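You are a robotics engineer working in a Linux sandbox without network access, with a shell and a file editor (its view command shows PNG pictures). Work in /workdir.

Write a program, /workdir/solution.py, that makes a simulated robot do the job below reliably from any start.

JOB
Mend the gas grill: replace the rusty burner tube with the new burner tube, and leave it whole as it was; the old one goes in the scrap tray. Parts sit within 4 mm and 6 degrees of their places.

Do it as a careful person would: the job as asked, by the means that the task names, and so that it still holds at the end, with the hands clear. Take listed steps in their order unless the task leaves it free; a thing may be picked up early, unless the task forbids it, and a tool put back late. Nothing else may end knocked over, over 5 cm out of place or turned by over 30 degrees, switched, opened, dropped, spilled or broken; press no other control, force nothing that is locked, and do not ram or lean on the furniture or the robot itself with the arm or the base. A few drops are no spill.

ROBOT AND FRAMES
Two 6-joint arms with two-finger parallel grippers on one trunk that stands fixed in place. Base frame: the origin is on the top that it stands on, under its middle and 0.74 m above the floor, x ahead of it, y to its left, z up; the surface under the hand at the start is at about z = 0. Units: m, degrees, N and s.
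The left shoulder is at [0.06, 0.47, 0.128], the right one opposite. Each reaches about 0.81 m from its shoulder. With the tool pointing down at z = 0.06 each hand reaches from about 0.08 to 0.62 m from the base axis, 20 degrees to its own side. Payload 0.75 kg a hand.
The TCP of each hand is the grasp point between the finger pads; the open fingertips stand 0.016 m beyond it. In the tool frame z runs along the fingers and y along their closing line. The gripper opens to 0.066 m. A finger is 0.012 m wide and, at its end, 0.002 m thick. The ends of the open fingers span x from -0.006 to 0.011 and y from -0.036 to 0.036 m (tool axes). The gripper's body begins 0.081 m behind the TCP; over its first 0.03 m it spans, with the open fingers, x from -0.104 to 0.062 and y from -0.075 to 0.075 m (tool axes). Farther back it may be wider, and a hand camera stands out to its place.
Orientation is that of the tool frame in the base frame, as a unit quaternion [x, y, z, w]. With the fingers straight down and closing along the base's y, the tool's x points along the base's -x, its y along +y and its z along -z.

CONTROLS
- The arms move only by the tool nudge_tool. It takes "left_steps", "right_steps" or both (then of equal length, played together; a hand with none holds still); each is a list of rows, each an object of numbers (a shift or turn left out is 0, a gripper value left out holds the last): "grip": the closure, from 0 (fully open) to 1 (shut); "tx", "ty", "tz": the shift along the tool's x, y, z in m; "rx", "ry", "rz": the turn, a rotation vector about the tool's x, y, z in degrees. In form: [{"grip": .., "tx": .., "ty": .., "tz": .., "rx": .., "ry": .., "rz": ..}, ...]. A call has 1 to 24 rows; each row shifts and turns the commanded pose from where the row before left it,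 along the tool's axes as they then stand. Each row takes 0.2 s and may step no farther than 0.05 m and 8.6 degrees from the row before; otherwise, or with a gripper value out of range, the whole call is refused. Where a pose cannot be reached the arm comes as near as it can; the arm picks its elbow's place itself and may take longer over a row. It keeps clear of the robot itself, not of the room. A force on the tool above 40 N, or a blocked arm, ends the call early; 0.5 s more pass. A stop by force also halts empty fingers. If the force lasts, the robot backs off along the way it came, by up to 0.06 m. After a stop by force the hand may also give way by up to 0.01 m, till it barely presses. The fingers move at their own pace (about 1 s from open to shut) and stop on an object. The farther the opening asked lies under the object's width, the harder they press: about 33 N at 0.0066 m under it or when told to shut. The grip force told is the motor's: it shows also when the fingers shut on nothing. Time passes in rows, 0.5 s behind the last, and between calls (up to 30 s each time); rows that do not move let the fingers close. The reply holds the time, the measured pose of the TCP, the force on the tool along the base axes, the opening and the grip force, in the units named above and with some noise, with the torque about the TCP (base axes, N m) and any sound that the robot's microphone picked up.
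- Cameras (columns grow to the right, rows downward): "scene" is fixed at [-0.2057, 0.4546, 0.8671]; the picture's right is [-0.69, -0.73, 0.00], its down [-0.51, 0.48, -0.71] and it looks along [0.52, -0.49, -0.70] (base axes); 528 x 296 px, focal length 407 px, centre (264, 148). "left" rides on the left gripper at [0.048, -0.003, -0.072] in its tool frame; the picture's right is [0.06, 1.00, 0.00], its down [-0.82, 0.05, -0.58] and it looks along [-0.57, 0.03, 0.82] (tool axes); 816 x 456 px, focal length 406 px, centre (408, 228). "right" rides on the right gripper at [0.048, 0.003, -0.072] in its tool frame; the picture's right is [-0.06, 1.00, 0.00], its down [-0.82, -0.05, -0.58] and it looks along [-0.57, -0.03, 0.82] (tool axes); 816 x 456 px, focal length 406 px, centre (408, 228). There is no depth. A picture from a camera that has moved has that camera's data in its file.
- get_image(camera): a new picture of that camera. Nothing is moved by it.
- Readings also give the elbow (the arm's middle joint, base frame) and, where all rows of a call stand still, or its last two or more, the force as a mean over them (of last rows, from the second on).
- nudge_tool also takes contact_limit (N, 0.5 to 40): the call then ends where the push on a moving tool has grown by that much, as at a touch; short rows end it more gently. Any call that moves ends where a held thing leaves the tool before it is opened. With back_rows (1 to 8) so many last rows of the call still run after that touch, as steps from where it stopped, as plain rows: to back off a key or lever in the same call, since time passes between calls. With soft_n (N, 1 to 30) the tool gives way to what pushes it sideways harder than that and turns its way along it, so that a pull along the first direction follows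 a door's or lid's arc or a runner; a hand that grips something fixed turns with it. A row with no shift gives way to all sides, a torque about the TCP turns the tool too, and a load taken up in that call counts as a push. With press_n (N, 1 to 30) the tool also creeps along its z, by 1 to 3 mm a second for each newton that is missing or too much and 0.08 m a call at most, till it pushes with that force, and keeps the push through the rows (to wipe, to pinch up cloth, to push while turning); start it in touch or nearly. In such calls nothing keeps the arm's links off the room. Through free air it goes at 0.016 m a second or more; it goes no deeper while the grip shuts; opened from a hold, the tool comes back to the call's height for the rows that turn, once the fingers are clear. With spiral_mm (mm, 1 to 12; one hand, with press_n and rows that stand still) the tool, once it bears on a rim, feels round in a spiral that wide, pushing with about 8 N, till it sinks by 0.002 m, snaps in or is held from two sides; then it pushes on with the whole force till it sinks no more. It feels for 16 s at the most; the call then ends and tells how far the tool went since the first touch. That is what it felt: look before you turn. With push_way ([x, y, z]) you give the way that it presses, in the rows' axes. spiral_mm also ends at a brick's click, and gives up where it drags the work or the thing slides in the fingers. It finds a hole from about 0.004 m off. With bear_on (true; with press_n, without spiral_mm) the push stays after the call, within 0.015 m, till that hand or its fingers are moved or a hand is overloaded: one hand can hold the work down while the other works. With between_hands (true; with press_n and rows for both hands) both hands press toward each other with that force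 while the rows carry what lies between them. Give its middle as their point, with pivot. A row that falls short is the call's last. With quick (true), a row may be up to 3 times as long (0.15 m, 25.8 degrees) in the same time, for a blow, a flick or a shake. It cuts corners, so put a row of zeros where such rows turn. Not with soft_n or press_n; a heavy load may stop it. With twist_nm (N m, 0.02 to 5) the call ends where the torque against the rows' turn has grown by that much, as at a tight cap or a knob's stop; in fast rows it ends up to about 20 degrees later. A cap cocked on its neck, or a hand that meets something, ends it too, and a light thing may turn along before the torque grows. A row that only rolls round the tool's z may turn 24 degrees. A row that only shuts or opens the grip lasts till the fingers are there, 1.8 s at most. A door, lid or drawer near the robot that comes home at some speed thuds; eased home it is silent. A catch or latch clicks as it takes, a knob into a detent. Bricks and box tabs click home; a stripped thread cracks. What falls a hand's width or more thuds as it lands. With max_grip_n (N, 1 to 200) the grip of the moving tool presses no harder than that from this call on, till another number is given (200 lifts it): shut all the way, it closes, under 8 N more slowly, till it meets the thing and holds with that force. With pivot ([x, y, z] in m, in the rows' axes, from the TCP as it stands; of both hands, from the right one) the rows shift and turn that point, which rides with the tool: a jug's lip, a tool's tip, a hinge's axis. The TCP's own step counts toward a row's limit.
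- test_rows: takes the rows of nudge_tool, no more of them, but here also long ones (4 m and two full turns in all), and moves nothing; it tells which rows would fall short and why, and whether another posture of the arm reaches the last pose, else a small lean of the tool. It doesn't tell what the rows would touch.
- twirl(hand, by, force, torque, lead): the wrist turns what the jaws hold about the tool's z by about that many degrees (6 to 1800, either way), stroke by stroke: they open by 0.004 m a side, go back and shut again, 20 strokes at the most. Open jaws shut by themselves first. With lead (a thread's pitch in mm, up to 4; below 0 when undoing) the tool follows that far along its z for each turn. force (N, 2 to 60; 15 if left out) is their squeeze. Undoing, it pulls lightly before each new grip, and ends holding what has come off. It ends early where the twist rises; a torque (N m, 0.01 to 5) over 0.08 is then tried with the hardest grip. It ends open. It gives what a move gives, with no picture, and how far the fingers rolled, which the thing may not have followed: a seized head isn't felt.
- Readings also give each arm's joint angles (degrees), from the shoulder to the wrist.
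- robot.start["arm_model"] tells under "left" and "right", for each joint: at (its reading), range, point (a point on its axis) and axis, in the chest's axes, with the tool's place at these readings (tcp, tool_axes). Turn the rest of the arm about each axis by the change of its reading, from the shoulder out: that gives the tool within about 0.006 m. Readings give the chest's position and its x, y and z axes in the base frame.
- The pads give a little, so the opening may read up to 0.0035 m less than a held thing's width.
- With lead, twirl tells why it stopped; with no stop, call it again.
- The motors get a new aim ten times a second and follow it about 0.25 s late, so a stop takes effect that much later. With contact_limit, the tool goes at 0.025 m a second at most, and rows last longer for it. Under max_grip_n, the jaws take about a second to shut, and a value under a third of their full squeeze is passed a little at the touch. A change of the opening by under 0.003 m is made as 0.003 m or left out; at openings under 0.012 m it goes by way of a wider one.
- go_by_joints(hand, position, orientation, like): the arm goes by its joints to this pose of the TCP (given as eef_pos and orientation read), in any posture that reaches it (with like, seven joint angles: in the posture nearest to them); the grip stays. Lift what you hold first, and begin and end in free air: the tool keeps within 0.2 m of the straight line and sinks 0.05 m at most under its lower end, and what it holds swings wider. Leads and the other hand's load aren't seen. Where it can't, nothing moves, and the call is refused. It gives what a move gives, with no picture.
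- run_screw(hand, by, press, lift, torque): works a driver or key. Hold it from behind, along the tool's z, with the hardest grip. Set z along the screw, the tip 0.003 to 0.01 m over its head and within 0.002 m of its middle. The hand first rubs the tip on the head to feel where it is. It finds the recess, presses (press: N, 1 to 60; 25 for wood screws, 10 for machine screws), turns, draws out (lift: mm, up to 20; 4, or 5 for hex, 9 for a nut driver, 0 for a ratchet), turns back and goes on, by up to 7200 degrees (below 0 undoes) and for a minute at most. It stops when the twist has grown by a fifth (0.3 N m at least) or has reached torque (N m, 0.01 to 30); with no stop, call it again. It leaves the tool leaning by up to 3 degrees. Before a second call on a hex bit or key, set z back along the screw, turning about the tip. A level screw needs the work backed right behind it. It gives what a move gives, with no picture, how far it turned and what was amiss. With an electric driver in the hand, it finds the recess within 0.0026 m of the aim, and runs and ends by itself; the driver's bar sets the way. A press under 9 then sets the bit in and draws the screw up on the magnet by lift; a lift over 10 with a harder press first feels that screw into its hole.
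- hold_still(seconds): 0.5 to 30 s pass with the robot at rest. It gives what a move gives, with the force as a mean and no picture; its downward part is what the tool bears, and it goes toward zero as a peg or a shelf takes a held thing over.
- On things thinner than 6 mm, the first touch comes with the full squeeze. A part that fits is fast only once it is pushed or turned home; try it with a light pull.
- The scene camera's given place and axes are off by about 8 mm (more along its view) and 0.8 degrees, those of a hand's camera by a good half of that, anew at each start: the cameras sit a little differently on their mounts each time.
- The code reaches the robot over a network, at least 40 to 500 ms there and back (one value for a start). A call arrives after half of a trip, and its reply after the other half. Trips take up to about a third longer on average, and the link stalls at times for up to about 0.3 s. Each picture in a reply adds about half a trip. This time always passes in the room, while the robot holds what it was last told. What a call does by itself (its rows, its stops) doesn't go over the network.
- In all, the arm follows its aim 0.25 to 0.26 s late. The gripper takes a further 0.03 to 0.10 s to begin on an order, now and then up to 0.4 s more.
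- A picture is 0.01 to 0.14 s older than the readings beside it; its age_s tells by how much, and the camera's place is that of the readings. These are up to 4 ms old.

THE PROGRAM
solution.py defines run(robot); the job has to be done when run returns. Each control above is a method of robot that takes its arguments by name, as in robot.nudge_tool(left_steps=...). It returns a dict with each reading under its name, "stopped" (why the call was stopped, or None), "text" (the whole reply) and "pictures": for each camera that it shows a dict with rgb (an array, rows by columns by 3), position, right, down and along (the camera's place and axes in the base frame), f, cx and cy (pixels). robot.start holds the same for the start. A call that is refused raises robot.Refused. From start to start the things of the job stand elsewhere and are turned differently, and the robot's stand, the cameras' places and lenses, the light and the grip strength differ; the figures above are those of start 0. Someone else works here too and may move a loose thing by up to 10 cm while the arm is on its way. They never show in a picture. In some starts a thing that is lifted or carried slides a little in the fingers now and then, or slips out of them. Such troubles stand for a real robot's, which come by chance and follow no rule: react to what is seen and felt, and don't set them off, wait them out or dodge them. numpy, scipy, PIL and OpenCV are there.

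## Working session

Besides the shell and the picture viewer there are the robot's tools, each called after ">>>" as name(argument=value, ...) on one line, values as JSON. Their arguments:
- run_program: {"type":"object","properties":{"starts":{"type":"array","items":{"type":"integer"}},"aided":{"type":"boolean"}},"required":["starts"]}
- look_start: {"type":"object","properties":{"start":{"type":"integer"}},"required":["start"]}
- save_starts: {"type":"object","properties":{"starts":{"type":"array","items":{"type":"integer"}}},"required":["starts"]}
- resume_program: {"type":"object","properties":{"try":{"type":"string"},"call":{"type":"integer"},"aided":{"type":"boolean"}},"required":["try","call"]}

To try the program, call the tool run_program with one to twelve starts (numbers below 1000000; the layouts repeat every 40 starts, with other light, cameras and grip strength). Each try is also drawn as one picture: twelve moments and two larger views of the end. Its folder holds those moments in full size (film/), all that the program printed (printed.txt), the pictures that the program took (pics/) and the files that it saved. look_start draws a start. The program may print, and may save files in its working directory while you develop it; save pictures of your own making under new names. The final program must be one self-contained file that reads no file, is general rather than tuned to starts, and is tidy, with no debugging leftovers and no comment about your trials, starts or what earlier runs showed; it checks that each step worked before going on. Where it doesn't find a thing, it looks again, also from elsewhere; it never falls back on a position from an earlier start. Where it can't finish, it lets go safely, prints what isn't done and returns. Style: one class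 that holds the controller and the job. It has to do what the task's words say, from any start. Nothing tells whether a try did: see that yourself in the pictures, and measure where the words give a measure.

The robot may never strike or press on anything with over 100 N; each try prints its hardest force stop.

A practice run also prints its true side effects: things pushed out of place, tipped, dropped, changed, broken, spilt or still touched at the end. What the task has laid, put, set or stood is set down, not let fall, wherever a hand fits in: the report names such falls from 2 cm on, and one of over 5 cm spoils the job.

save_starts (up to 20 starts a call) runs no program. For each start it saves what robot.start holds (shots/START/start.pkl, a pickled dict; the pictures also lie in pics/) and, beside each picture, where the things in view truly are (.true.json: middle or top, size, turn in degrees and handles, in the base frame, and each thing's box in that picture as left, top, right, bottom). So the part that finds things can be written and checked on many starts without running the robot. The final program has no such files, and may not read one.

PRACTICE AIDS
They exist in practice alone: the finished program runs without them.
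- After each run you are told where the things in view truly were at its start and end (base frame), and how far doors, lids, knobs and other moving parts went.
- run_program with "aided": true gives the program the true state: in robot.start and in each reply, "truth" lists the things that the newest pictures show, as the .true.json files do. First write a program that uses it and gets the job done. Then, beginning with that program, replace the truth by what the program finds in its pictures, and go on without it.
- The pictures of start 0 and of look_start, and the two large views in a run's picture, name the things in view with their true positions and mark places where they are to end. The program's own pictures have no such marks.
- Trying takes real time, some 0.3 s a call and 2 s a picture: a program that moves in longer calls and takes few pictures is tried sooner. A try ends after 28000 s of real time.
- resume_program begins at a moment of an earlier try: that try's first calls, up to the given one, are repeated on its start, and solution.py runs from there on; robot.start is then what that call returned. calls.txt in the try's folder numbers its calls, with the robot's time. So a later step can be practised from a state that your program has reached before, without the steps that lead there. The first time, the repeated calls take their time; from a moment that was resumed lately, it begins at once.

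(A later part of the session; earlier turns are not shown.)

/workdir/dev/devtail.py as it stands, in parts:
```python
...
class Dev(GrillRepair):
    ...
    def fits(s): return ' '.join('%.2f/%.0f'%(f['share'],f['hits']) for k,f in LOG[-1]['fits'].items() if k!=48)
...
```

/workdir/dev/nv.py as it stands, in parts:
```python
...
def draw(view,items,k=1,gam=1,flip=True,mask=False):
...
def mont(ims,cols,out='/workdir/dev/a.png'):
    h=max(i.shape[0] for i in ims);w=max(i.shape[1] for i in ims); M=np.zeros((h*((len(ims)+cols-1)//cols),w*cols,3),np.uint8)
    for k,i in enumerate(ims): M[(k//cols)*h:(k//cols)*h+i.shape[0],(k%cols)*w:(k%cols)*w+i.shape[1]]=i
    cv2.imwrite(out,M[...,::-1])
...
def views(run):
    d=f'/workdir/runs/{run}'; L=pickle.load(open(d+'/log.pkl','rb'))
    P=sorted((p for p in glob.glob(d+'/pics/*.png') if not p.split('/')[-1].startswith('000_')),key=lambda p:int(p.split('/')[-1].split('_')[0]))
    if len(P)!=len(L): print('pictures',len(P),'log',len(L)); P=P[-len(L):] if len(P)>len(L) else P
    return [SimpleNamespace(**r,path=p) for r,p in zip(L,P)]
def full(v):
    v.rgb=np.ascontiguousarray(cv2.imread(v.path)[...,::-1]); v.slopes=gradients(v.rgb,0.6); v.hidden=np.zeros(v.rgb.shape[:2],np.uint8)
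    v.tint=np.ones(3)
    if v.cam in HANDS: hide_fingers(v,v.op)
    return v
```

View /workdir/dev/a.png

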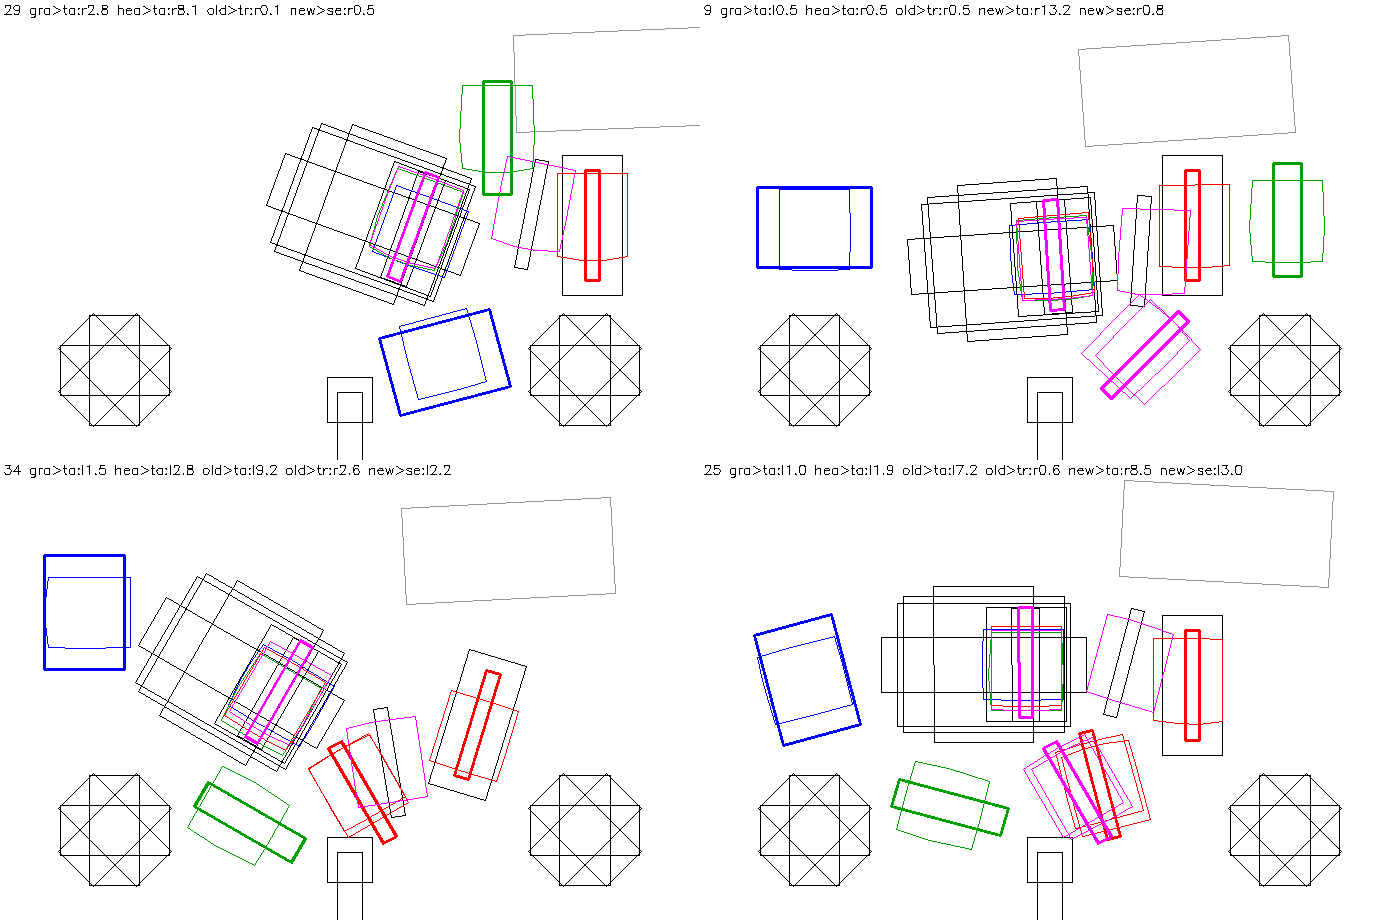

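>>> run_program(starts=[40,42,49,53,58,62,69,72,74,65,45,57], aided=true)

```text
start 40: the program ran to its end; ended at 553 s after 297 calls; force stops 0; side effects: none; picture: runs/019_start40/film.png
truly, at the start (base frame, m): gas grill middle [0.329, 0.112, 0.064], turned -136.0 degrees; burner tube middle [0.405, 0.155, 0.058], turned -136.0 degrees; heat shield middle [0.402, 0.158, 0.088], turned -136.0 degrees; grill grate middle [0.402, 0.158, 0.116], turned -136.0 degrees; burner tube middle [0.338, -0.185, 0.013], turned 87.0 degrees; heat shield middle [0.282, 0.04, 0.088], turned -136.0 degrees; grill grate middle [0.282, 0.04, 0.116], turned -136.0 degrees; rusty burner tube middle [0.285, 0.038, 0.058], turned -136.0 degrees; scrap tray top [0.267, -0.344, 0.004], turned -98.0 degrees; leaflet middle [0.585, -0.489, 0.133], turned -82.0 degrees; scrap tray middle [0.267, -0.344, 0.014], turned -98.0 degrees
truly, at the end (base frame, m): gas grill middle [0.329, 0.112, 0.064], turned -136.0 degrees; burner tube middle [0.405, 0.155, 0.058], turned -136.0 degrees; heat shield middle [0.402, 0.158, 0.088], turned -136.0 degrees; grill grate middle [0.402, 0.158, 0.116], turned -136.0 degrees; burner tube middle [0.284, 0.037, 0.058], turned -136.0 degrees; heat shield middle [0.283, 0.04, 0.088], turned -136.0 degrees; grill grate middle [0.282, 0.038, 0.116], turned -136.0 degrees; rusty burner tube middle [0.272, -0.332, 0.017], turned 82.0 degrees; scrap tray top [0.27, -0.335, 0.004], turned -98.0 degrees; scrap tray middle [0.27, -0.335, 0.014], turned -98.0 degrees; leaflet middle [0.585, -0.489, 0.133], turned -82.0 degrees
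DONE calls 297 views 65 t 552.7 real 540 cpu 39 | 263:tip, 277:tip

start 42: the program ran to its end; ended at 683 s after 343 calls; force stops 0; side effects: none; picture: runs/019_start42/film.png
truly, at the start (base frame, m): gas grill middle [0.356, 0.182, 0.064], turned -85.0 degrees; burner tube middle [0.371, 0.267, 0.058], turned -85.0 degrees; heat shield middle [0.367, 0.267, 0.088], turned -85.0 degrees; grill grate middle [0.367, 0.267, 0.116], turned -85.0 degrees; burner tube middle [0.305, -0.112, 0.013], turned -76.0 degrees; heat shield middle [0.38, 0.1, 0.088], turned -85.0 degrees; grill grate middle [0.38, 0.1, 0.116], turned -85.0 degrees; rusty burner tube middle [0.384, 0.1, 0.058], turned -85.0 degrees; scrap tray top [0.35, -0.285, 0.004], turned -90.0 degrees; scrap tray middle [0.35, -0.285, 0.014], turned -90.0 degrees
truly, at the end (base frame, m): gas grill middle [0.356, 0.182, 0.064], turned -85.0 degrees; burner tube middle [0.371, 0.267, 0.058], turned -85.0 degrees; heat shield middle [0.367, 0.267, 0.088], turned -85.0 degrees; grill grate middle [0.367, 0.267, 0.116], turned -85.0 degrees; burner tube middle [0.385, 0.1, 0.058], turned -85.0 degrees; heat shield middle [0.381, 0.099, 0.088], turned -85.0 degrees; grill grate middle [0.379, 0.101, 0.116], turned -85.0 degrees; rusty burner tube middle [0.347, -0.283, 0.017], turned -90.0 degrees; scrap tray top [0.35, -0.285, 0.004], turned -90.0 degrees; scrap tray middle [0.35, -0.285, 0.014], turned -90.0 degrees
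DONE calls 343 views 77 t 682.7 real 679 cpu 56 | 326:tip

start 49: the program ran to its end; ended at 710 s after 377 calls; force stops 0; side effects: none; picture: runs/019_start49/film.png
truly, at the start (base frame, m): gas grill middle [0.262, 0.074, 0.064], turned -86.0 degrees; burner tube middle [0.278, 0.16, 0.058], turned -86.0 degrees; heat shield middle [0.274, 0.159, 0.088], turned -86.0 degrees; grill grate middle [0.274, 0.159, 0.116], turned -86.0 degrees; burner tube middle [0.298, -0.182, 0.013], turned -94.0 degrees; heat shield middle [0.286, -0.008, 0.088], turned -86.0 degrees; grill grate middle [0.286, -0.008, 0.116], turned -86.0 degrees; rusty burner tube middle [0.29, -0.008, 0.058], turned -86.0 degrees; scrap tray top [0.35, -0.285, 0.004], turned -90.0 degrees; scrap tray middle [0.35, -0.285, 0.014], turned -90.0 degrees; leaflet middle [0.618, -0.274, 0.133], turned -86.0 degrees
truly, at the end (base frame, m): gas grill middle [0.262, 0.074, 0.064], turned -86.0 degrees; burner tube middle [0.278, 0.16, 0.058], turned -86.0 degrees; heat shield middle [0.274, 0.159, 0.088], turned -86.0 degrees; grill grate middle [0.274, 0.159, 0.116], turned -86.0 degrees; burner tube middle [0.291, -0.007, 0.058], turned -86.0 degrees; heat shield middle [0.288, -0.007, 0.088], turned -86.0 degrees; grill grate middle [0.284, -0.007, 0.116], turned -86.0 degrees; rusty burner tube middle [0.35, -0.285, 0.017], turned -90.0 degrees; scrap tray top [0.35, -0.285, 0.004], turned -90.0 degrees; scrap tray middle [0.35, -0.285, 0.014], turned -90.0 degrees; leaflet middle [0.618, -0.274, 0.133], turned -86.0 degrees
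DONE calls 377 views 88 t 709.6 real 715 cpu 46 | 235:noseat new, 359:tip

start 53: the program ran to its end; ended at 1031 s after 540 calls; force stops 0; side effects: none; picture: runs/019_start53/film.png
truly, at the start (base frame, m): gas grill middle [0.447, 0.142, 0.064], turned -126.0 degrees; burner tube middle [0.515, 0.196, 0.058], turned -126.0 degrees; heat shield middle [0.512, 0.199, 0.088], turned -126.0 degrees; grill grate middle [0.512, 0.199, 0.116], turned -126.0 degrees; burner tube middle [0.282, -0.214, 0.013], turned -64.0 degrees; heat shield middle [0.412, 0.063, 0.088], turned -126.0 degrees; grill grate middle [0.412, 0.063, 0.116], turned -126.0 degrees; rusty burner tube middle [0.415, 0.061, 0.058], turned -126.0 degrees; scrap tray top [0.35, -0.385, 0.004], turned -90.0 degrees; scrap tray middle [0.35, -0.385, 0.014], turned -90.0 degrees; leaflet middle [0.662, -0.362, 0.133], turned -80.0 degrees
truly, at the end (base frame, m): gas grill middle [0.447, 0.142, 0.064], turned -126.0 degrees; burner tube middle [0.515, 0.196, 0.058], turned -126.0 degrees; heat shield middle [0.512, 0.199, 0.088], turned -126.0 degrees; grill grate middle [0.512, 0.199, 0.116], turned -126.0 degrees; burner tube middle [0.415, 0.06, 0.058], turned -126.0 degrees; heat shield middle [0.412, 0.064, 0.088], turned -126.0 degrees; grill grate middle [0.272, 0.178, 0.072], turned 54.0 degrees; rusty burner tube middle [0.356, -0.38, 0.017], turned 91.0 degrees; scrap tray top [0.351, -0.385, 0.004], turned -90.0 degrees; scrap tray middle [0.351, -0.385, 0.014], turned -90.0 degrees; leaflet middle [0.662, -0.362, 0.133], turned -80.0 degrees
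FAIL Stuck('the grate is nowhere to be seen') calls 540 views 123 t 1031.1 real 949 cpu 73 | !170:stopped in row 11 (right, 348:tip, 358:tip, 366:tip, 372:blind gra, !374:stopped in row 6 (left h, 375:blind gra, 375:noseat gra, !377:stopped in row 10 (left , 408:tip, 418:blind gra, 421:blind gra, 421:noseat gra, 471:tip, 479:tip, !487:stopped in row 10 (left , 488:blind gra, 488:noseat gra, !490:stopped in row 14 (left , 495:unseen gra, 503:unseen gra, 506:unseen gra, 510:unseen gra, 515:unseen gra, 518:unseen gra, 521:unseen gra, 524:unseen gra, 529:unseen gra, 532:unseen gra, 535:unseen gra,

start 58: the program ran to its end; ended at 787 s after 356 calls; force stops 0; side effects: none; picture: runs/019_start58/film.png
truly, at the start (base frame, m): gas grill middle [0.278, 0.173, 0.064], turned -72.0 degrees; burner tube middle [0.273, 0.26, 0.058], turned -72.0 degrees; heat shield middle [0.269, 0.259, 0.088], turned -72.0 degrees; grill grate middle [0.269, 0.259, 0.116], turned -72.0 degrees; burner tube middle [0.162, -0.194, 0.013], turned 171.0 degrees; heat shield middle [0.321, 0.099, 0.088], turned -72.0 degrees; grill grate middle [0.321, 0.099, 0.116], turned -72.0 degrees; rusty burner tube middle [0.325, 0.1, 0.058], turned -72.0 degrees; scrap tray top [0.35, -0.385, 0.004], turned -90.0 degrees; scrap tray middle [0.35, -0.385, 0.014], turned -90.0 degrees
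truly, at the end (base frame, m): gas grill middle [0.278, 0.173, 0.064], turned -72.0 degrees; burner tube middle [0.273, 0.26, 0.058], turned -72.0 degrees; heat shield middle [0.269, 0.259, 0.088], turned -72.0 degrees; grill grate middle [0.269, 0.259, 0.116], turned -72.0 degrees; burner tube middle [0.326, 0.1, 0.058], turned -72.0 degrees; heat shield middle [0.321, 0.098, 0.088], turned -72.0 degrees; grill grate middle [0.318, 0.1, 0.116], turned -72.0 degrees; rusty burner tube middle [0.346, -0.385, 0.017], turned -90.0 degrees; scrap tray top [0.35, -0.385, 0.004], turned -90.0 degrees; scrap tray middle [0.35, -0.385, 0.014], turned -90.0 degrees; leaflet middle [0.648, -0.378, 0.133], turned -86.0 degrees
DONE calls 356 views 77 t 786.4 real 739 cpu 55 | 340:tip

start 62: the program ran to its end; ended at 761 s after 360 calls; force stops 0; side effects: none; picture: runs/019_start62/film.png
truly, at the start (base frame, m): gas grill middle [0.369, 0.016, 0.064], turned -53.0 degrees; burner tube middle [0.336, 0.096, 0.058], turned -53.0 degrees; heat shield middle [0.333, 0.094, 0.088], turned -53.0 degrees; grill grate middle [0.333, 0.094, 0.116], turned -53.0 degrees; burner tube middle [0.318, -0.297, 0.013], turned 75.0 degrees; heat shield middle [0.433, -0.041, 0.088], turned -53.0 degrees; grill grate middle [0.433, -0.041, 0.116], turned -53.0 degrees; rusty burner tube middle [0.436, -0.039, 0.058], turned -53.0 degrees; scrap tray top [0.35, -0.435, 0.004], turned -90.0 degrees; scrap tray middle [0.35, -0.435, 0.014], turned -90.0 degrees
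truly, at the end (base frame, m): gas grill middle [0.369, 0.016, 0.064], turned -53.0 degrees; burner tube middle [0.336, 0.096, 0.058], turned -53.0 degrees; heat shield middle [0.333, 0.094, 0.088], turned -53.0 degrees; grill grate middle [0.333, 0.094, 0.116], turned -53.0 degrees; burner tube middle [0.437, -0.038, 0.058], turned -54.0 degrees; heat shield middle [0.435, -0.04, 0.088], turned -54.0 degrees; grill grate middle [0.431, -0.041, 0.116], turned -53.0 degrees; rusty burner tube middle [0.345, -0.433, 0.017], turned 90.0 degrees; scrap tray top [0.35, -0.435, 0.004], turned -90.0 degrees; scrap tray middle [0.35, -0.435, 0.014], turned -90.0 degrees; leaflet middle [0.648, -0.483, 0.133], turned -96.0 degrees
DONE calls 360 views 81 t 760.8 real 702 cpu 53 | 147:tray?, !179:stopped in row 13 (right, 263:nogrip hea, 336:tip, 346:tip

start 69: the program ran to its end; ended at 467 s after 250 calls; force stops 0; side effects: none; picture: runs/019_start69/film.png
truly, at the start (base frame, m): gas grill middle [0.354, -0.04, 0.064], turned -110.0 degrees; burner tube middle [0.404, 0.031, 0.058], turned -110.0 degrees; heat shield middle [0.4, 0.033, 0.088], turned -110.0 degrees; grill grate middle [0.4, 0.033, 0.116], turned -110.0 degrees; burner tube middle [0.371, -0.363, 0.013], turned -101.0 degrees; heat shield middle [0.342, -0.125, 0.088], turned -110.0 degrees; grill grate middle [0.342, -0.125, 0.116], turned -110.0 degrees; rusty burner tube middle [0.346, -0.126, 0.058], turned -110.0 degrees; scrap tray top [0.35, -0.485, 0.004], turned -90.0 degrees; scrap tray middle [0.35, -0.485, 0.014], turned -90.0 degrees; leaflet middle [0.64, -0.54, 0.133], turned -88.0 degrees
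truly, at the end (base frame, m): gas grill middle [0.354, -0.04, 0.064], turned -110.0 degrees; burner tube middle [0.404, 0.031, 0.058], turned -110.0 degrees; heat shield middle [0.4, 0.033, 0.088], turned -110.0 degrees; grill grate middle [0.4, 0.033, 0.116], turned -110.0 degrees; burner tube middle [0.348, -0.126, 0.058], turned -110.0 degrees; heat shield middle [0.343, -0.125, 0.088], turned -110.0 degrees; grill grate middle [0.013, -0.212, 0.009], turned 14.0 degrees; rusty burner tube middle [0.349, -0.485, 0.017], turned -90.0 degrees; scrap tray top [0.35, -0.485, 0.004], turned -90.0 degrees; scrap tray middle [0.35, -0.485, 0.014], turned -90.0 degrees; leaflet middle [0.64, -0.54, 0.133], turned -88.0 degrees
FAIL Stuck('no arm can bring the grate to the seat') calls 250 views 58 t 466.7 real 483 cpu 44 | 240:nogrip gra

start 72: the program ran to its end; ended at 828 s after 416 calls; force stops 0; side effects: none; picture: runs/019_start72/film.png
truly, at the start (base frame, m): gas grill middle [0.348, 0.244, 0.064], turned -115.0 degrees; burner tube middle [0.404, 0.311, 0.058], turned -115.0 degrees; heat shield middle [0.4, 0.312, 0.088], turned -115.0 degrees; grill grate middle [0.4, 0.312, 0.116], turned -115.0 degrees; burner tube middle [0.195, -0.123, 0.013], turned -87.0 degrees; heat shield middle [0.33, 0.16, 0.088], turned -115.0 degrees; grill grate middle [0.33, 0.16, 0.116], turned -115.0 degrees; rusty burner tube middle [0.333, 0.158, 0.058], turned -115.0 degrees; scrap tray top [0.3, -0.235, 0.004], turned -90.0 degrees; scrap tray middle [0.3, -0.235, 0.014], turned -90.0 degrees; leaflet middle [0.573, -0.229, 0.133], turned -91.0 degrees
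truly, at the end (base frame, m): gas grill middle [0.348, 0.244, 0.064], turned -115.0 degrees; burner tube middle [0.404, 0.311, 0.058], turned -115.0 degrees; heat shield middle [0.4, 0.312, 0.088], turned -115.0 degrees; grill grate middle [0.4, 0.312, 0.116], turned -115.0 degrees; burner tube middle [0.334, 0.158, 0.058], turned -115.0 degrees; heat shield middle [0.33, 0.16, 0.088], turned -115.0 degrees; grill grate middle [0.329, 0.162, 0.116], turned 65.0 degrees; rusty burner tube middle [0.296, -0.232, 0.017], turned -90.0 degrees; scrap tray top [0.3, -0.235, 0.004], turned -90.0 degrees; scrap tray middle [0.3, -0.235, 0.014], turned -90.0 degrees; leaflet middle [0.573, -0.229, 0.133], turned -91.0 degrees
DONE calls 416 views 94 t 828.0 real 802 cpu 78 | 258:unseen new, 261:unseen new, 328:tip, 341:tip, 351:noseat gra, !353:stopped in row 13 (left , 358:unseen gra, 399:tip

start 74: the program ran to its end; ended at 668 s after 309 calls; force stops 0; side effects: none; picture: runs/019_start74/film.png
truly, at the start (base frame, m): gas grill middle [0.359, 0.226, 0.064], turned -120.0 degrees; burner tube middle [0.421, 0.288, 0.058], turned -120.0 degrees; heat shield middle [0.417, 0.29, 0.088], turned -120.0 degrees; grill grate middle [0.417, 0.29, 0.116], turned -120.0 degrees; burner tube middle [0.195, -0.079, 0.013], turned 99.0 degrees; heat shield middle [0.333, 0.145, 0.088], turned -120.0 degrees; grill grate middle [0.333, 0.145, 0.116], turned -120.0 degrees; rusty burner tube middle [0.336, 0.143, 0.058], turned -120.0 degrees; scrap tray top [0.27, -0.255, 0.004], turned 73.0 degrees; scrap tray middle [0.27, -0.255, 0.014], turned 73.0 degrees; leaflet middle [0.618, -0.317, 0.133], turned -87.0 degrees
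truly, at the end (base frame, m): gas grill middle [0.359, 0.226, 0.064], turned -120.0 degrees; burner tube middle [0.421, 0.288, 0.058], turned -120.0 degrees; heat shield middle [0.417, 0.29, 0.088], turned -120.0 degrees; grill grate middle [0.417, 0.29, 0.116], turned -120.0 degrees; burner tube middle [0.337, 0.142, 0.058], turned -120.0 degrees; heat shield middle [0.333, 0.144, 0.088], turned -120.0 degrees; grill grate middle [0.334, 0.142, 0.116], turned -120.0 degrees; rusty burner tube middle [0.271, -0.252, 0.017], turned -107.0 degrees; scrap tray top [0.27, -0.255, 0.004], turned 73.0 degrees; scrap tray middle [0.27, -0.255, 0.014], turned 73.0 degrees; leaflet middle [0.618, -0.317, 0.133], turned -87.0 degrees
DONE calls 309 views 70 t 668.2 real 639 cpu 45 | 290:tip

start 65: the program ran to its end; ended at 1175 s after 554 calls; force stops 0; side effects: none; picture: runs/019_start65/film.png
truly, at the start (base frame, m): gas grill middle [0.373, 0.132, 0.064], turned -90.0 degrees; burner tube middle [0.395, 0.216, 0.058], turned -90.0 degrees; heat shield middle [0.391, 0.216, 0.088], turned -90.0 degrees; grill grate middle [0.391, 0.216, 0.116], turned -90.0 degrees; burner tube middle [0.394, -0.148, 0.013], turned 75.0 degrees; heat shield middle [0.391, 0.048, 0.088], turned -90.0 degrees; grill grate middle [0.391, 0.048, 0.116], turned -90.0 degrees; rusty burner tube middle [0.395, 0.048, 0.058], turned -90.0 degrees; scrap tray top [0.35, -0.285, 0.004], turned -90.0 degrees; scrap tray middle [0.35, -0.285, 0.014], turned -90.0 degrees
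truly, at the end (base frame, m): gas grill middle [0.373, 0.132, 0.064], turned -90.0 degrees; heat shield middle [0.391, 0.216, 0.088], turned -90.0 degrees; grill grate middle [0.391, 0.216, 0.116], turned -90.0 degrees; burner tube middle [0.395, 0.048, 0.058], turned -90.0 degrees; heat shield middle [0.392, 0.047, 0.088], turned -90.0 degrees; grill grate middle [0.389, 0.049, 0.116], turned 90.0 degrees; rusty burner tube middle [0.349, -0.283, 0.017], turned 90.0 degrees; scrap tray top [0.35, -0.285, 0.004], turned -90.0 degrees; scrap tray middle [0.35, -0.285, 0.014], turned -90.0 degrees; leaflet middle [0.652, -0.353, 0.133], turned -93.0 degrees
DONE calls 554 views 117 t 1174.9 real 985 cpu 65 | 265:unseen new, 317:nogrip gra, 352:tip, 368:tip, 379:tip, 389:tip, 400:noseat gra, 449:tip, 459:tip, 474:tip, 483:tip, 492:noseat gra, 538:tip

start 45: the program ran to its end; ended at 1314 s after 552 calls; force stops 2, the hardest at 50 N; side effects: none; picture: runs/019_start45/film.png
truly, at the start (base frame, m): gas grill middle [0.355, 0.163, 0.064], turned -47.0 degrees; burner tube middle [0.314, 0.24, 0.058], turned -47.0 degrees; heat shield middle [0.311, 0.237, 0.088], turned -47.0 degrees; grill grate middle [0.311, 0.237, 0.116], turned -47.0 degrees; burner tube middle [0.365, -0.171, 0.013], turned -82.0 degrees; heat shield middle [0.425, 0.114, 0.088], turned -47.0 degrees; grill grate middle [0.425, 0.114, 0.116], turned -47.0 degrees; rusty burner tube middle [0.428, 0.116, 0.058], turned -47.0 degrees; scrap tray top [0.35, -0.335, 0.004], turned -90.0 degrees; scrap tray middle [0.35, -0.335, 0.014], turned -90.0 degrees
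truly, at the end (base frame, m): gas grill middle [0.355, 0.163, 0.064], turned -47.0 degrees; burner tube middle [0.314, 0.24, 0.058], turned -47.0 degrees; heat shield middle [0.311, 0.237, 0.088], turned -47.0 degrees; grill grate middle [0.311, 0.237, 0.116], turned -47.0 degrees; burner tube middle [0.427, 0.117, 0.058], turned -47.0 degrees; heat shield middle [0.425, 0.115, 0.088], turned 133.0 degrees; grill grate middle [0.423, 0.113, 0.116], turned 133.0 degrees; rusty burner tube middle [0.342, -0.331, 0.017], turned 90.0 degrees; scrap tray top [0.351, -0.335, 0.004], turned -90.0 degrees; scrap tray middle [0.351, -0.335, 0.014], turned -90.0 degrees; leaflet middle [0.659, -0.414, 0.133], turned -84.0 degrees
DONE calls 552 views 125 t 1314.2 real 1153 cpu 99 | !111:left hand out of reach, , !114:left hand out of reach, , !117:left hand out of reach, , !118:left hand out of reach, , !121:left hand out of reach, , !124:left hand out of reach, , !129:stopped in row 22 (left , !132:stopped in row 7 (left h, !138:stopped in row 10 (left , !165:left hand out of reach, , !168:left hand out of reach, , !169:left hand out of reach, , !172:left hand out of reach, , !175:left hand out of reach, , !278:left hand out of reach, , !281:left hand out of reach, , !284:left hand out of reach, , 318:blind rus, !320:

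start 57: the program ran to its end; ended at 1059 s after 538 calls; force stops 0; side effects: none; picture: runs/019_start57/film.png
truly, at the start (base frame, m): gas grill middle [0.356, 0.149, 0.064], turned -55.0 degrees; burner tube middle [0.326, 0.231, 0.058], turned -55.0 degrees; heat shield middle [0.322, 0.228, 0.088], turned -55.0 degrees; grill grate middle [0.322, 0.228, 0.116], turned -55.0 degrees; burner tube middle [0.248, -0.164, 0.013], turned 102.0 degrees; heat shield middle [0.419, 0.091, 0.088], turned -55.0 degrees; grill grate middle [0.419, 0.091, 0.116], turned -55.0 degrees; rusty burner tube middle [0.422, 0.093, 0.058], turned -55.0 degrees; scrap tray top [0.296, -0.325, 0.004], turned 80.0 degrees; scrap tray middle [0.296, -0.325, 0.014], turned 80.0 degrees; leaflet middle [0.577, -0.411, 0.133], turned -91.0 degrees
truly, at the end (base frame, m): gas grill middle [0.356, 0.149, 0.064], turned -55.0 degrees; burner tube middle [0.326, 0.231, 0.058], turned -55.0 degrees; heat shield middle [0.322, 0.228, 0.088], turned -55.0 degrees; grill grate middle [0.322, 0.228, 0.116], turned -55.0 degrees; burner tube middle [0.423, 0.093, 0.058], turned -55.0 degrees; heat shield middle [0.419, 0.092, 0.088], turned -55.0 degrees; grill grate middle [0.416, 0.091, 0.116], turned -55.0 degrees; rusty burner tube middle [0.295, -0.327, 0.017], turned 79.0 degrees; scrap tray top [0.297, -0.325, 0.004], turned 80.0 degrees; scrap tray middle [0.297, -0.325, 0.014], turned 80.0 degrees; leaflet middle [0.577, -0.411, 0.133], turned -91.0 degrees
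DONE calls 538 views 114 t 1058.7 real 948 cpu 68 | 378:tip, 388:blind gra, 388:noseat gra, 392:blind gra, 395:blind gra, 433:tip, 448:tip, 457:tip, 465:tip, 475:noseat gra, 523:tip
```

```bash
cd /workdir/runs; g(){ awk '/PLAN grate seat/{f=1} f' 019_start$1/log.txt | grep -v "settle\|lies_at grate seat False" | cut -c1-230 | head -${2:-60}; }; g 53 48; echo; g 40
```

```text
[321 v73] PLAN grate seat -> seat left 3.2 (-0 p16 r5 y0) (0.410 0.073 0.107 yaw -126 tilt 0.5)
[325 v74] recognise grate True 0.76/106 (0.342 0.443 0.000 yaw 105 tilt 1.1) [-0.4 -0.2 -0.3  0.2 -0.4  0.2] TRUE err [-6.2  7.7  0.2] yaw 0 tilt 0
[332 v75] grip True 0.61/70 op 0.0483
[333 v76]  in hand 0.88/77 op 0.0483 slide [-1.7 -0.1 -0.2 -0.2 -1.2  0.5] skew 0.0 at (0.342 0.442 -0.000 yaw 105 tilt 0.5) F [ 1.9 -0.5  6.7] TRUE err [-4.5  7.  -0.1] yaw 0 tilt 0
[336 v77]  in hand 0.86/73 op 0.0483 slide [-3.   0.  -0.2 -0.   0.2  0.3] skew 0.0 at (0.342 0.441 0.144 yaw 106 tilt 0.5) F [ 0.3  0.2 -5.5] TRUE err [-3.2  4.   0.3] yaw 1 tilt 0
[343 v78]  in hand 0.79/66 op 0.0483 slide [ 0.1 -0.1  0.1 -0.3 -1.3 -0.2] skew 0.0 at [-1.6 -1.8 29.8 -1.3 -0.2 -0.1] F [-3.8  4.3 -5.3] TRUE err [0.7 9.4 0. ] yaw 1 tilt 1
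[343 v78]  grill_stays True 0.79/66 0.55/11 [-0.4 -0.3 -0.5  0.   0.1 -0.1]
[348 v79]  in hand 0.82/69 op 0.0483 slide [-0.3  0.   0.2  0.1 -0.  -0.1] skew 0.0 at [ 1.5 -1.  31.9  0.4 -0.  -0.2] F [ 3.8 -4.6 -2.1] TRUE err [0.3 9.7 1.2] yaw 1 tilt 1
[348 v79] tip_in
[354 v79]   touch miss [ 1.3 -1.9  7. ] F [-2.1  1.8 -2. ]
[355 v80]  in hand 0.68/58 op 0.0480 slide [-0.7 -0.2 -1.1 -1.8 -1.8  0.1] skew 0.0 at [-1.4 -1.5  4.9 -0.3 -1.8 -1.3] F [-2.1  1.8 -2. ] TRUE err [ 1.6 10.4  0.2] yaw 1 tilt 3
[358 v81]  in hand 0.83/70 op 0.0480 slide [-1.7 -0.2 -0.2  0.1 -0.9  0.2] skew 0.7 at [-2.6 -1.9 31.5 -0.4 -2.7 -1.1] F [ 0.2 -1.3 -5.8] TRUE err [ 2.3 12.8  0.7] yaw 1 tilt 3
[358 v81] tip_in
[362 v81]   touch miss [ 0.4 -1.8  7.1] F [-2.5  1.8 -2.8]
[363 v82]  in hand 0.85/74 op 0.0480 slide [-0.6 -0.3 -0.7 -1.7 -1.8  0.1] skew 2.5 at [-3.6 -2.   5.5 -0.3 -2.5 -1.2] F [-2.5  1.8 -2.8] TRUE err [ 2.6 13.4  0.7] yaw 1 tilt 3
[366 v83]  in hand 0.83/74 op 0.0480 slide [-0.4 -0.1 -0.  -0.  -0.4 -0.1] skew 2.9 at [-4.  -2.1 36.7 -0.2 -3.  -1. ] F [ 2.9 -3.  -3.8] TRUE err [ 3.  14.1 -0.1] yaw 0 tilt 3
[366 v83] tip_in
[371 v83]   touch miss [ 0.9 -3.2 13.1] F [-4.5  3.8  1.3]
[372 v84]  in hand 0.49/44 0.52/21 op 0.0448 slide [ 0.  0.  0. -0.  0. -0.] skew 2.9 at [-4.2  0.3 11.6  2.  -3.4 -0.8] F [-4.5  3.8  1.3] TRUE err [ 4.6 12.  -2.1] yaw -2 tilt 7
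   ! 374 nudge_tool stopped in row 6 (left hand): the held thing left the tool; the commanded pose is now the measured one ['stopped in row 6 (left hand): the held thing left the tool; the commanded pose is now the measured one']
[375 v85]  in hand 0.36/26 0.42/16 op 0.0243 slide [ 0.  0.  0. -0.  0. -0.] skew 2.9 at [-3.  -4.5 33.4  1.5 -3.4 -1. ] F [-2.9  3.5  1. ] TRUE err [-5.7 17.9  5.7] yaw -1 tilt 14
[375 v85] seat False
[375 v85] PLAN grate table -> table left 1.4 (-0 p16 r5 y0) (0.120 0.200 0.000 yaw -165 tilt 0.0)
   ! 377 nudge_tool stopped in row 10 (left hand): the held thing left the tool; the commanded pose is now the measured one ['stopped in row 10 (left hand): the held thing left the tool; the commanded pose is now the measured one'
[378 v85]   touch miss [ 0.1 -0.   0.9] F [-1.2  1.3 -0.9]
[382 v86] recognise grate True 0.88/82 (0.385 0.090 0.111 yaw -125 tilt 4.0) [-34.7 128.7 -38.7  -5.1  -0.2  11.8] TRUE err [ 52.2 -30.8  -4.4] yaw 0 tilt 4
[386 v87] search_grill 0.85/62 0.73/217 [ 0.  0.  0.  0.  0. -0.] [-1.3  0.3 -1.1 -0.   0.4 -0. ]
[386 v87] PLAN grate seat -> seat left 2.3 (-0 p0 r5 y0) (0.410 0.073 0.107 yaw -126 tilt 0.5)
[389 v88] recognise grate True 0.74/90 (0.385 0.091 0.111 yaw -125 tilt 3.9) [-0.3  0.2  0.3  0.   0.1  0.1] TRUE err [ 52.6 -30.7  -4. ] yaw 0 tilt 4
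[396 v89] grip True 0.70/81 op 0.0480
[397 v90]  in hand 0.76/70 op 0.0480 slide [-0.3  0.3  0.3 -0.3  0.2  0.2] skew 0.0 at [  0.5 -31.6   3.8  -3.6   0.1   1.3] F [-0.3  0.1  5.5] TRUE err [ 53.4 -30.1  -3.8] yaw 0 tilt 4
[400 v91]  in hand 0.77/69 op 0.0480 slide [-0.1 -0.1  0.  -0.3  0.  -0. ] skew 0.0 at [  1.3 -34.3  40.   -3.9   0.2   1.4] F [-0.3 -0.5 -5.4] TRUE err [ 53.  -30.1  -3.6] yaw 1 tilt 4
[404 v92]  in hand 0.77/69 op 0.0480 slide [-0.3 -0.1 -0.2 -0.3 -0.2  0. ] skew 0.0 at [ 0.1 -1.8 39.1 -0.2 -0.1  0. ] F [-4.6  5.6 -5.7] TRUE err [ 52.6 -30.7   0.4] yaw 1 tilt 0
[404 v92]  grill_stays True 0.77/69 0.83/17 [ 1.1 -1.  -1.7 -0.1  0.  -0. ]
[408 v93]  in hand 0.78/70 op 0.0480 slide [-0.2  0.1  0.1 -0.   0.  -0.1] skew 0.0 at [ 0.8 -2.2 27.   0.  -0.  -0.4] F [ 5.8 -6.  -2.5] TRUE err [ 52.7 -31.1   0.3] yaw 1 tilt 0
[408 v93] tip_in
[417 v93]   touch miss [ 0.3 -1.3  3.4] F [-4.1  3.2 -3.4]
[418 v94]  in hand 0.58/59 0.56/25 op 0.0464 slide [ 0. -0.  0. -0. -0.  0.] skew 0.0 at [-0.6 -2.8  2.3  0.7 -0.4  0.4] F [-4.1  3.2 -3.4] TRUE err [ 54.8 -30.6  -5.4] yaw -1 tilt 4
[421 v95]  in hand 0.57/47 0.53/23 op 0.0464 slide [ 0. -0.  0. -0. -0.  0.] skew 0.0 at [ 1.  -2.1 34.3  0.9 -0.3  0.5] F [-0.3  0.8 -5.2] TRUE err [ 54.6 -30.2  -5.4] yaw -0 tilt 4
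[421 v95] seat False
[421 v95] PLAN grate table -> table left 1.9 (-0 p0 r5 y0) (0.135 0.185 0.000 yaw 135 tilt 0.0)
[425 v96]  in hand 0.66/58 0.56/25 op 0.0464 slide [ 1.2 -1.6  0.6 -4.3 -0.   0.5] skew 0.0 at (0.132 0.188 0.146 yaw 136 tilt 4.8) F [ 0.   0.7 -3.5] TRUE err [-46.7 -42.   -5.4] yaw 1 tilt 5
[428 v97]  in hand 0.68/57 op 0.0464 slide [-0.6 -0.4  1.  -0.2  0.8  0.4] skew 0.0 at (0.136 0.187 0.016 yaw 135 tilt 0.9) F [ 0.3 -0.3 -1.8] TRUE err [-48.5 -42.9   1.1] yaw 0 tilt 1
[430 v97]   touch miss [-0.2  0.1  3.4] F [ 0.   4.8 10.5]
[431 v97]   touch miss [0.  0.  0.1] F [ 0.2  1.2 -3.4]
[435 v98] recognise grate True 0.91/128 (0.180 0.236 0.001 yaw 135 tilt 0.5) [  3.4 -67.7   0.1   0.6  -0.3  -0.1] TRUE err [-1.9  5.8  0.9] yaw 0 tilt 0
[440 v99] search_grill 0.91/70 0.77/246 [ 0.  0.  0.  0.  0. -0.] [-1.3 -0.4 -1.8 -0.4  0.5  0. ]
[440 v99] PLAN grate seat -> seat left 1.4 (+180 p8 r5 y0) (0.410 0.073 0.107 yaw 54 tilt 0.5)

[235 v54] PLAN grate seat -> seat right 1.3 (+180 p24 r0 y0) (0.270 0.038 0.107 yaw -136 tilt 0.4)
[241 v55] recognise grate True 0.92/83 (0.086 -0.140 -0.001 yaw -45 tilt 1.0) [-0.5  0.  -0.4 -0.1  0.3  0. ] TRUE err [-10.7   2.8  -0.9] yaw 0 tilt 0
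[249 v56] grip True 0.68/74 op 0.0484
[250 v57]  in hand 0.76/67 op 0.0484 slide [ 1.5 -0.3  0.5 -0.  -0.7  0. ] skew 0.0 at (0.088 -0.144 0.000 yaw -45 tilt 0.4) F [ 0.8 -1.   5.6] TRUE err [-9.5 -0.8  0. ] yaw 0 tilt 0
[253 v58]  in hand 0.82/70 op 0.0484 slide [0.8 0.  0.  0.  0.1 0. ] skew 0.0 at (0.089 -0.148 0.144 yaw -45 tilt 0.6) F [ 0.8  0.8 -5.7] TRUE err [-8.6 -0.9 -0.2] yaw -0 tilt 0
[258 v59]  in hand 0.78/65 op 0.0484 slide [ 0.3 -0.2  0.3 -0.1  0.8  0.2] skew 0.0 at [ 0.8 -1.2 36.5 -0.4 -0.2  0.2] F [-1.1 -3.7 -4.7] TRUE err [-12.4  -3.6   0.5] yaw -0 tilt 1
[258 v59]  grill_stays True 0.78/65 0.67/108 [ 1.3  1.1  0.1  0.2  0.  -0.2]
[263 v60]  in hand 0.74/61 op 0.0484 slide [ 0.4  0.1 -0.   0.1  0.  -0.1] skew 0.0 at [ 0.1  0.9 31.4  0.2  0.3 -0.3] F [ 0.7  1.1 -2.7] TRUE err [-13.5  -3.7  -0.6] yaw -1 tilt 0
[263 v60] tip_in
[273 v60]   touch miss [0.  0.4 5.5] F [-1.8 -5.7  1. ]
[274 v61]  in hand 0.76/60 op 0.0484 slide [ 1.1  0.1 -0.5  0.3  1.8 -0.1] skew 0.0 at [ 3.   2.2  4.  -0.1  2.8  0.1] F [-1.8 -5.7  1. ] TRUE err [-13.8  -4.9  -1. ] yaw -0 tilt 3
[277 v62]  in hand 0.73/59 op 0.0484 slide [-0.9  0.1  0.3  0.2  1.5 -0.4] skew 0.0 at [ 2.5  2.4 31.9  0.4  3.9 -0.3] F [ 0.4  1.3 -5.9] TRUE err [-13.6  -4.8  -0.1] yaw -1 tilt 3
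[277 v62] tip_in
[287 v62]   touch miss [0.4 0.8 2.8] F [-0.7 -3.6 -3.8]
[288 v63]  in hand 0.77/63 op 0.0484 slide [-0.1 -0.   0.1  0.  -1.   0.2] skew 0.0 at [ 4.8  2.1  1.8  0.  -0.4  0.2] F [-0.7 -3.6 -3.8] TRUE err [-13.8  -4.6  -0.2] yaw -0 tilt 1
[288 v63] seat True
[290 v63]   touch miss [-0.1  0.5  0.2] F [ 1.   5.5 -3.7]
[294 v64] recognise grate True 0.88/116 (0.272 0.037 0.107 yaw -136 tilt 0.4) [-5.6 -0.3 -1.9 -0.1  0.5  0.2] TRUE err [-10.1  -0.6  -0.1] yaw 0 tilt 0
[294 v64] lies_at grate seat True [-0.7  1.7 -0.1 -0.1  0.1  0.4]
DONE calls 297 views 65 t 552.7 real 540 cpu 39 | 263:tip, 277:tip
```

```bash
cd /workdir/dev; grep -n "PLAN grate table" -A9 ../runs/019_start40/log.txt | cut -c1-200 | grep -v settle; python - <<'E'
from nv import *
V=views('019_start40'); ims=[]
for i in (18,19,56,57,60,63):
    v=full(V[i]); f=v.fits[308]; im=draw(v,[(f['model'],f['pose'],(0,255,0))],2,0.8)
    im=im[150:750,330:1300].copy(); cv2.putText(im,str(i),(5,20),0,0.7,(255,255,0),2); ims.append(im)
mont(ims,2)
E
```

```text
6:[57 v16] PLAN grate table -> table right 2.9 (+180 p24 r0 y0) (0.090 -0.145 0.000 yaw -45 tilt 0.0)
7-[62 v17] recognise grate True 0.83/101 (0.272 0.039 0.107 yaw -136 tilt 0.3) [ 0.9  1.  -0.2  0.2  0.2 -0.4] TRUE err [-10.   -0.6  -0.2] yaw 0 tilt 0
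10-[74 v18] grip True 0.78/88 op 0.0484
11-[75 v19]  in hand 0.80/70 op 0.0484 slide [ 0.2 -0.  -0.5  0.2  0.2 -0.1] skew 0.0 at [ 3.   0.7  0.   0.3  0.3 -0.7] F [ 0.1  0.1 -0.6] TRUE err [-10.8  -1.9   0. ] yaw -0 tilt 0
12-[78 v20]  in hand 0.78/67 op 0.0484 slide [ 0.4 -0.  -0.1 -0.1  0.5  0.2] skew 0.0 at [ 2.1  1.7 30.1  0.2 -0.7  0. ] F [ 1.   1.5 -6.3] TRUE err [-11.3  -2.5   0.1] yaw -0 tilt 1
14-[83 v21]  in hand 0.79/67 op 0.0484 slide [ 1.4 -0.  -0.2  0.  -0.6 -0. ] skew 0.0 at (0.093 -0.148 0.145 yaw -45 tilt 1.3) F [ 0.4 -2.  -5.4] TRUE err [-8.  -1.2  0.4] yaw -0 tilt 1
15-[86 v22]  in hand 0.80/66 op 0.0484 slide [ 0.6 -0.   0.1  0.   0.1  0.1] skew 0.0 at (0.090 -0.144 0.018 yaw -44 tilt 0.8) F [-0.7  0.  -2.7] TRUE err [-7.4 -0.9 -0.1] yaw -0 tilt 1
```

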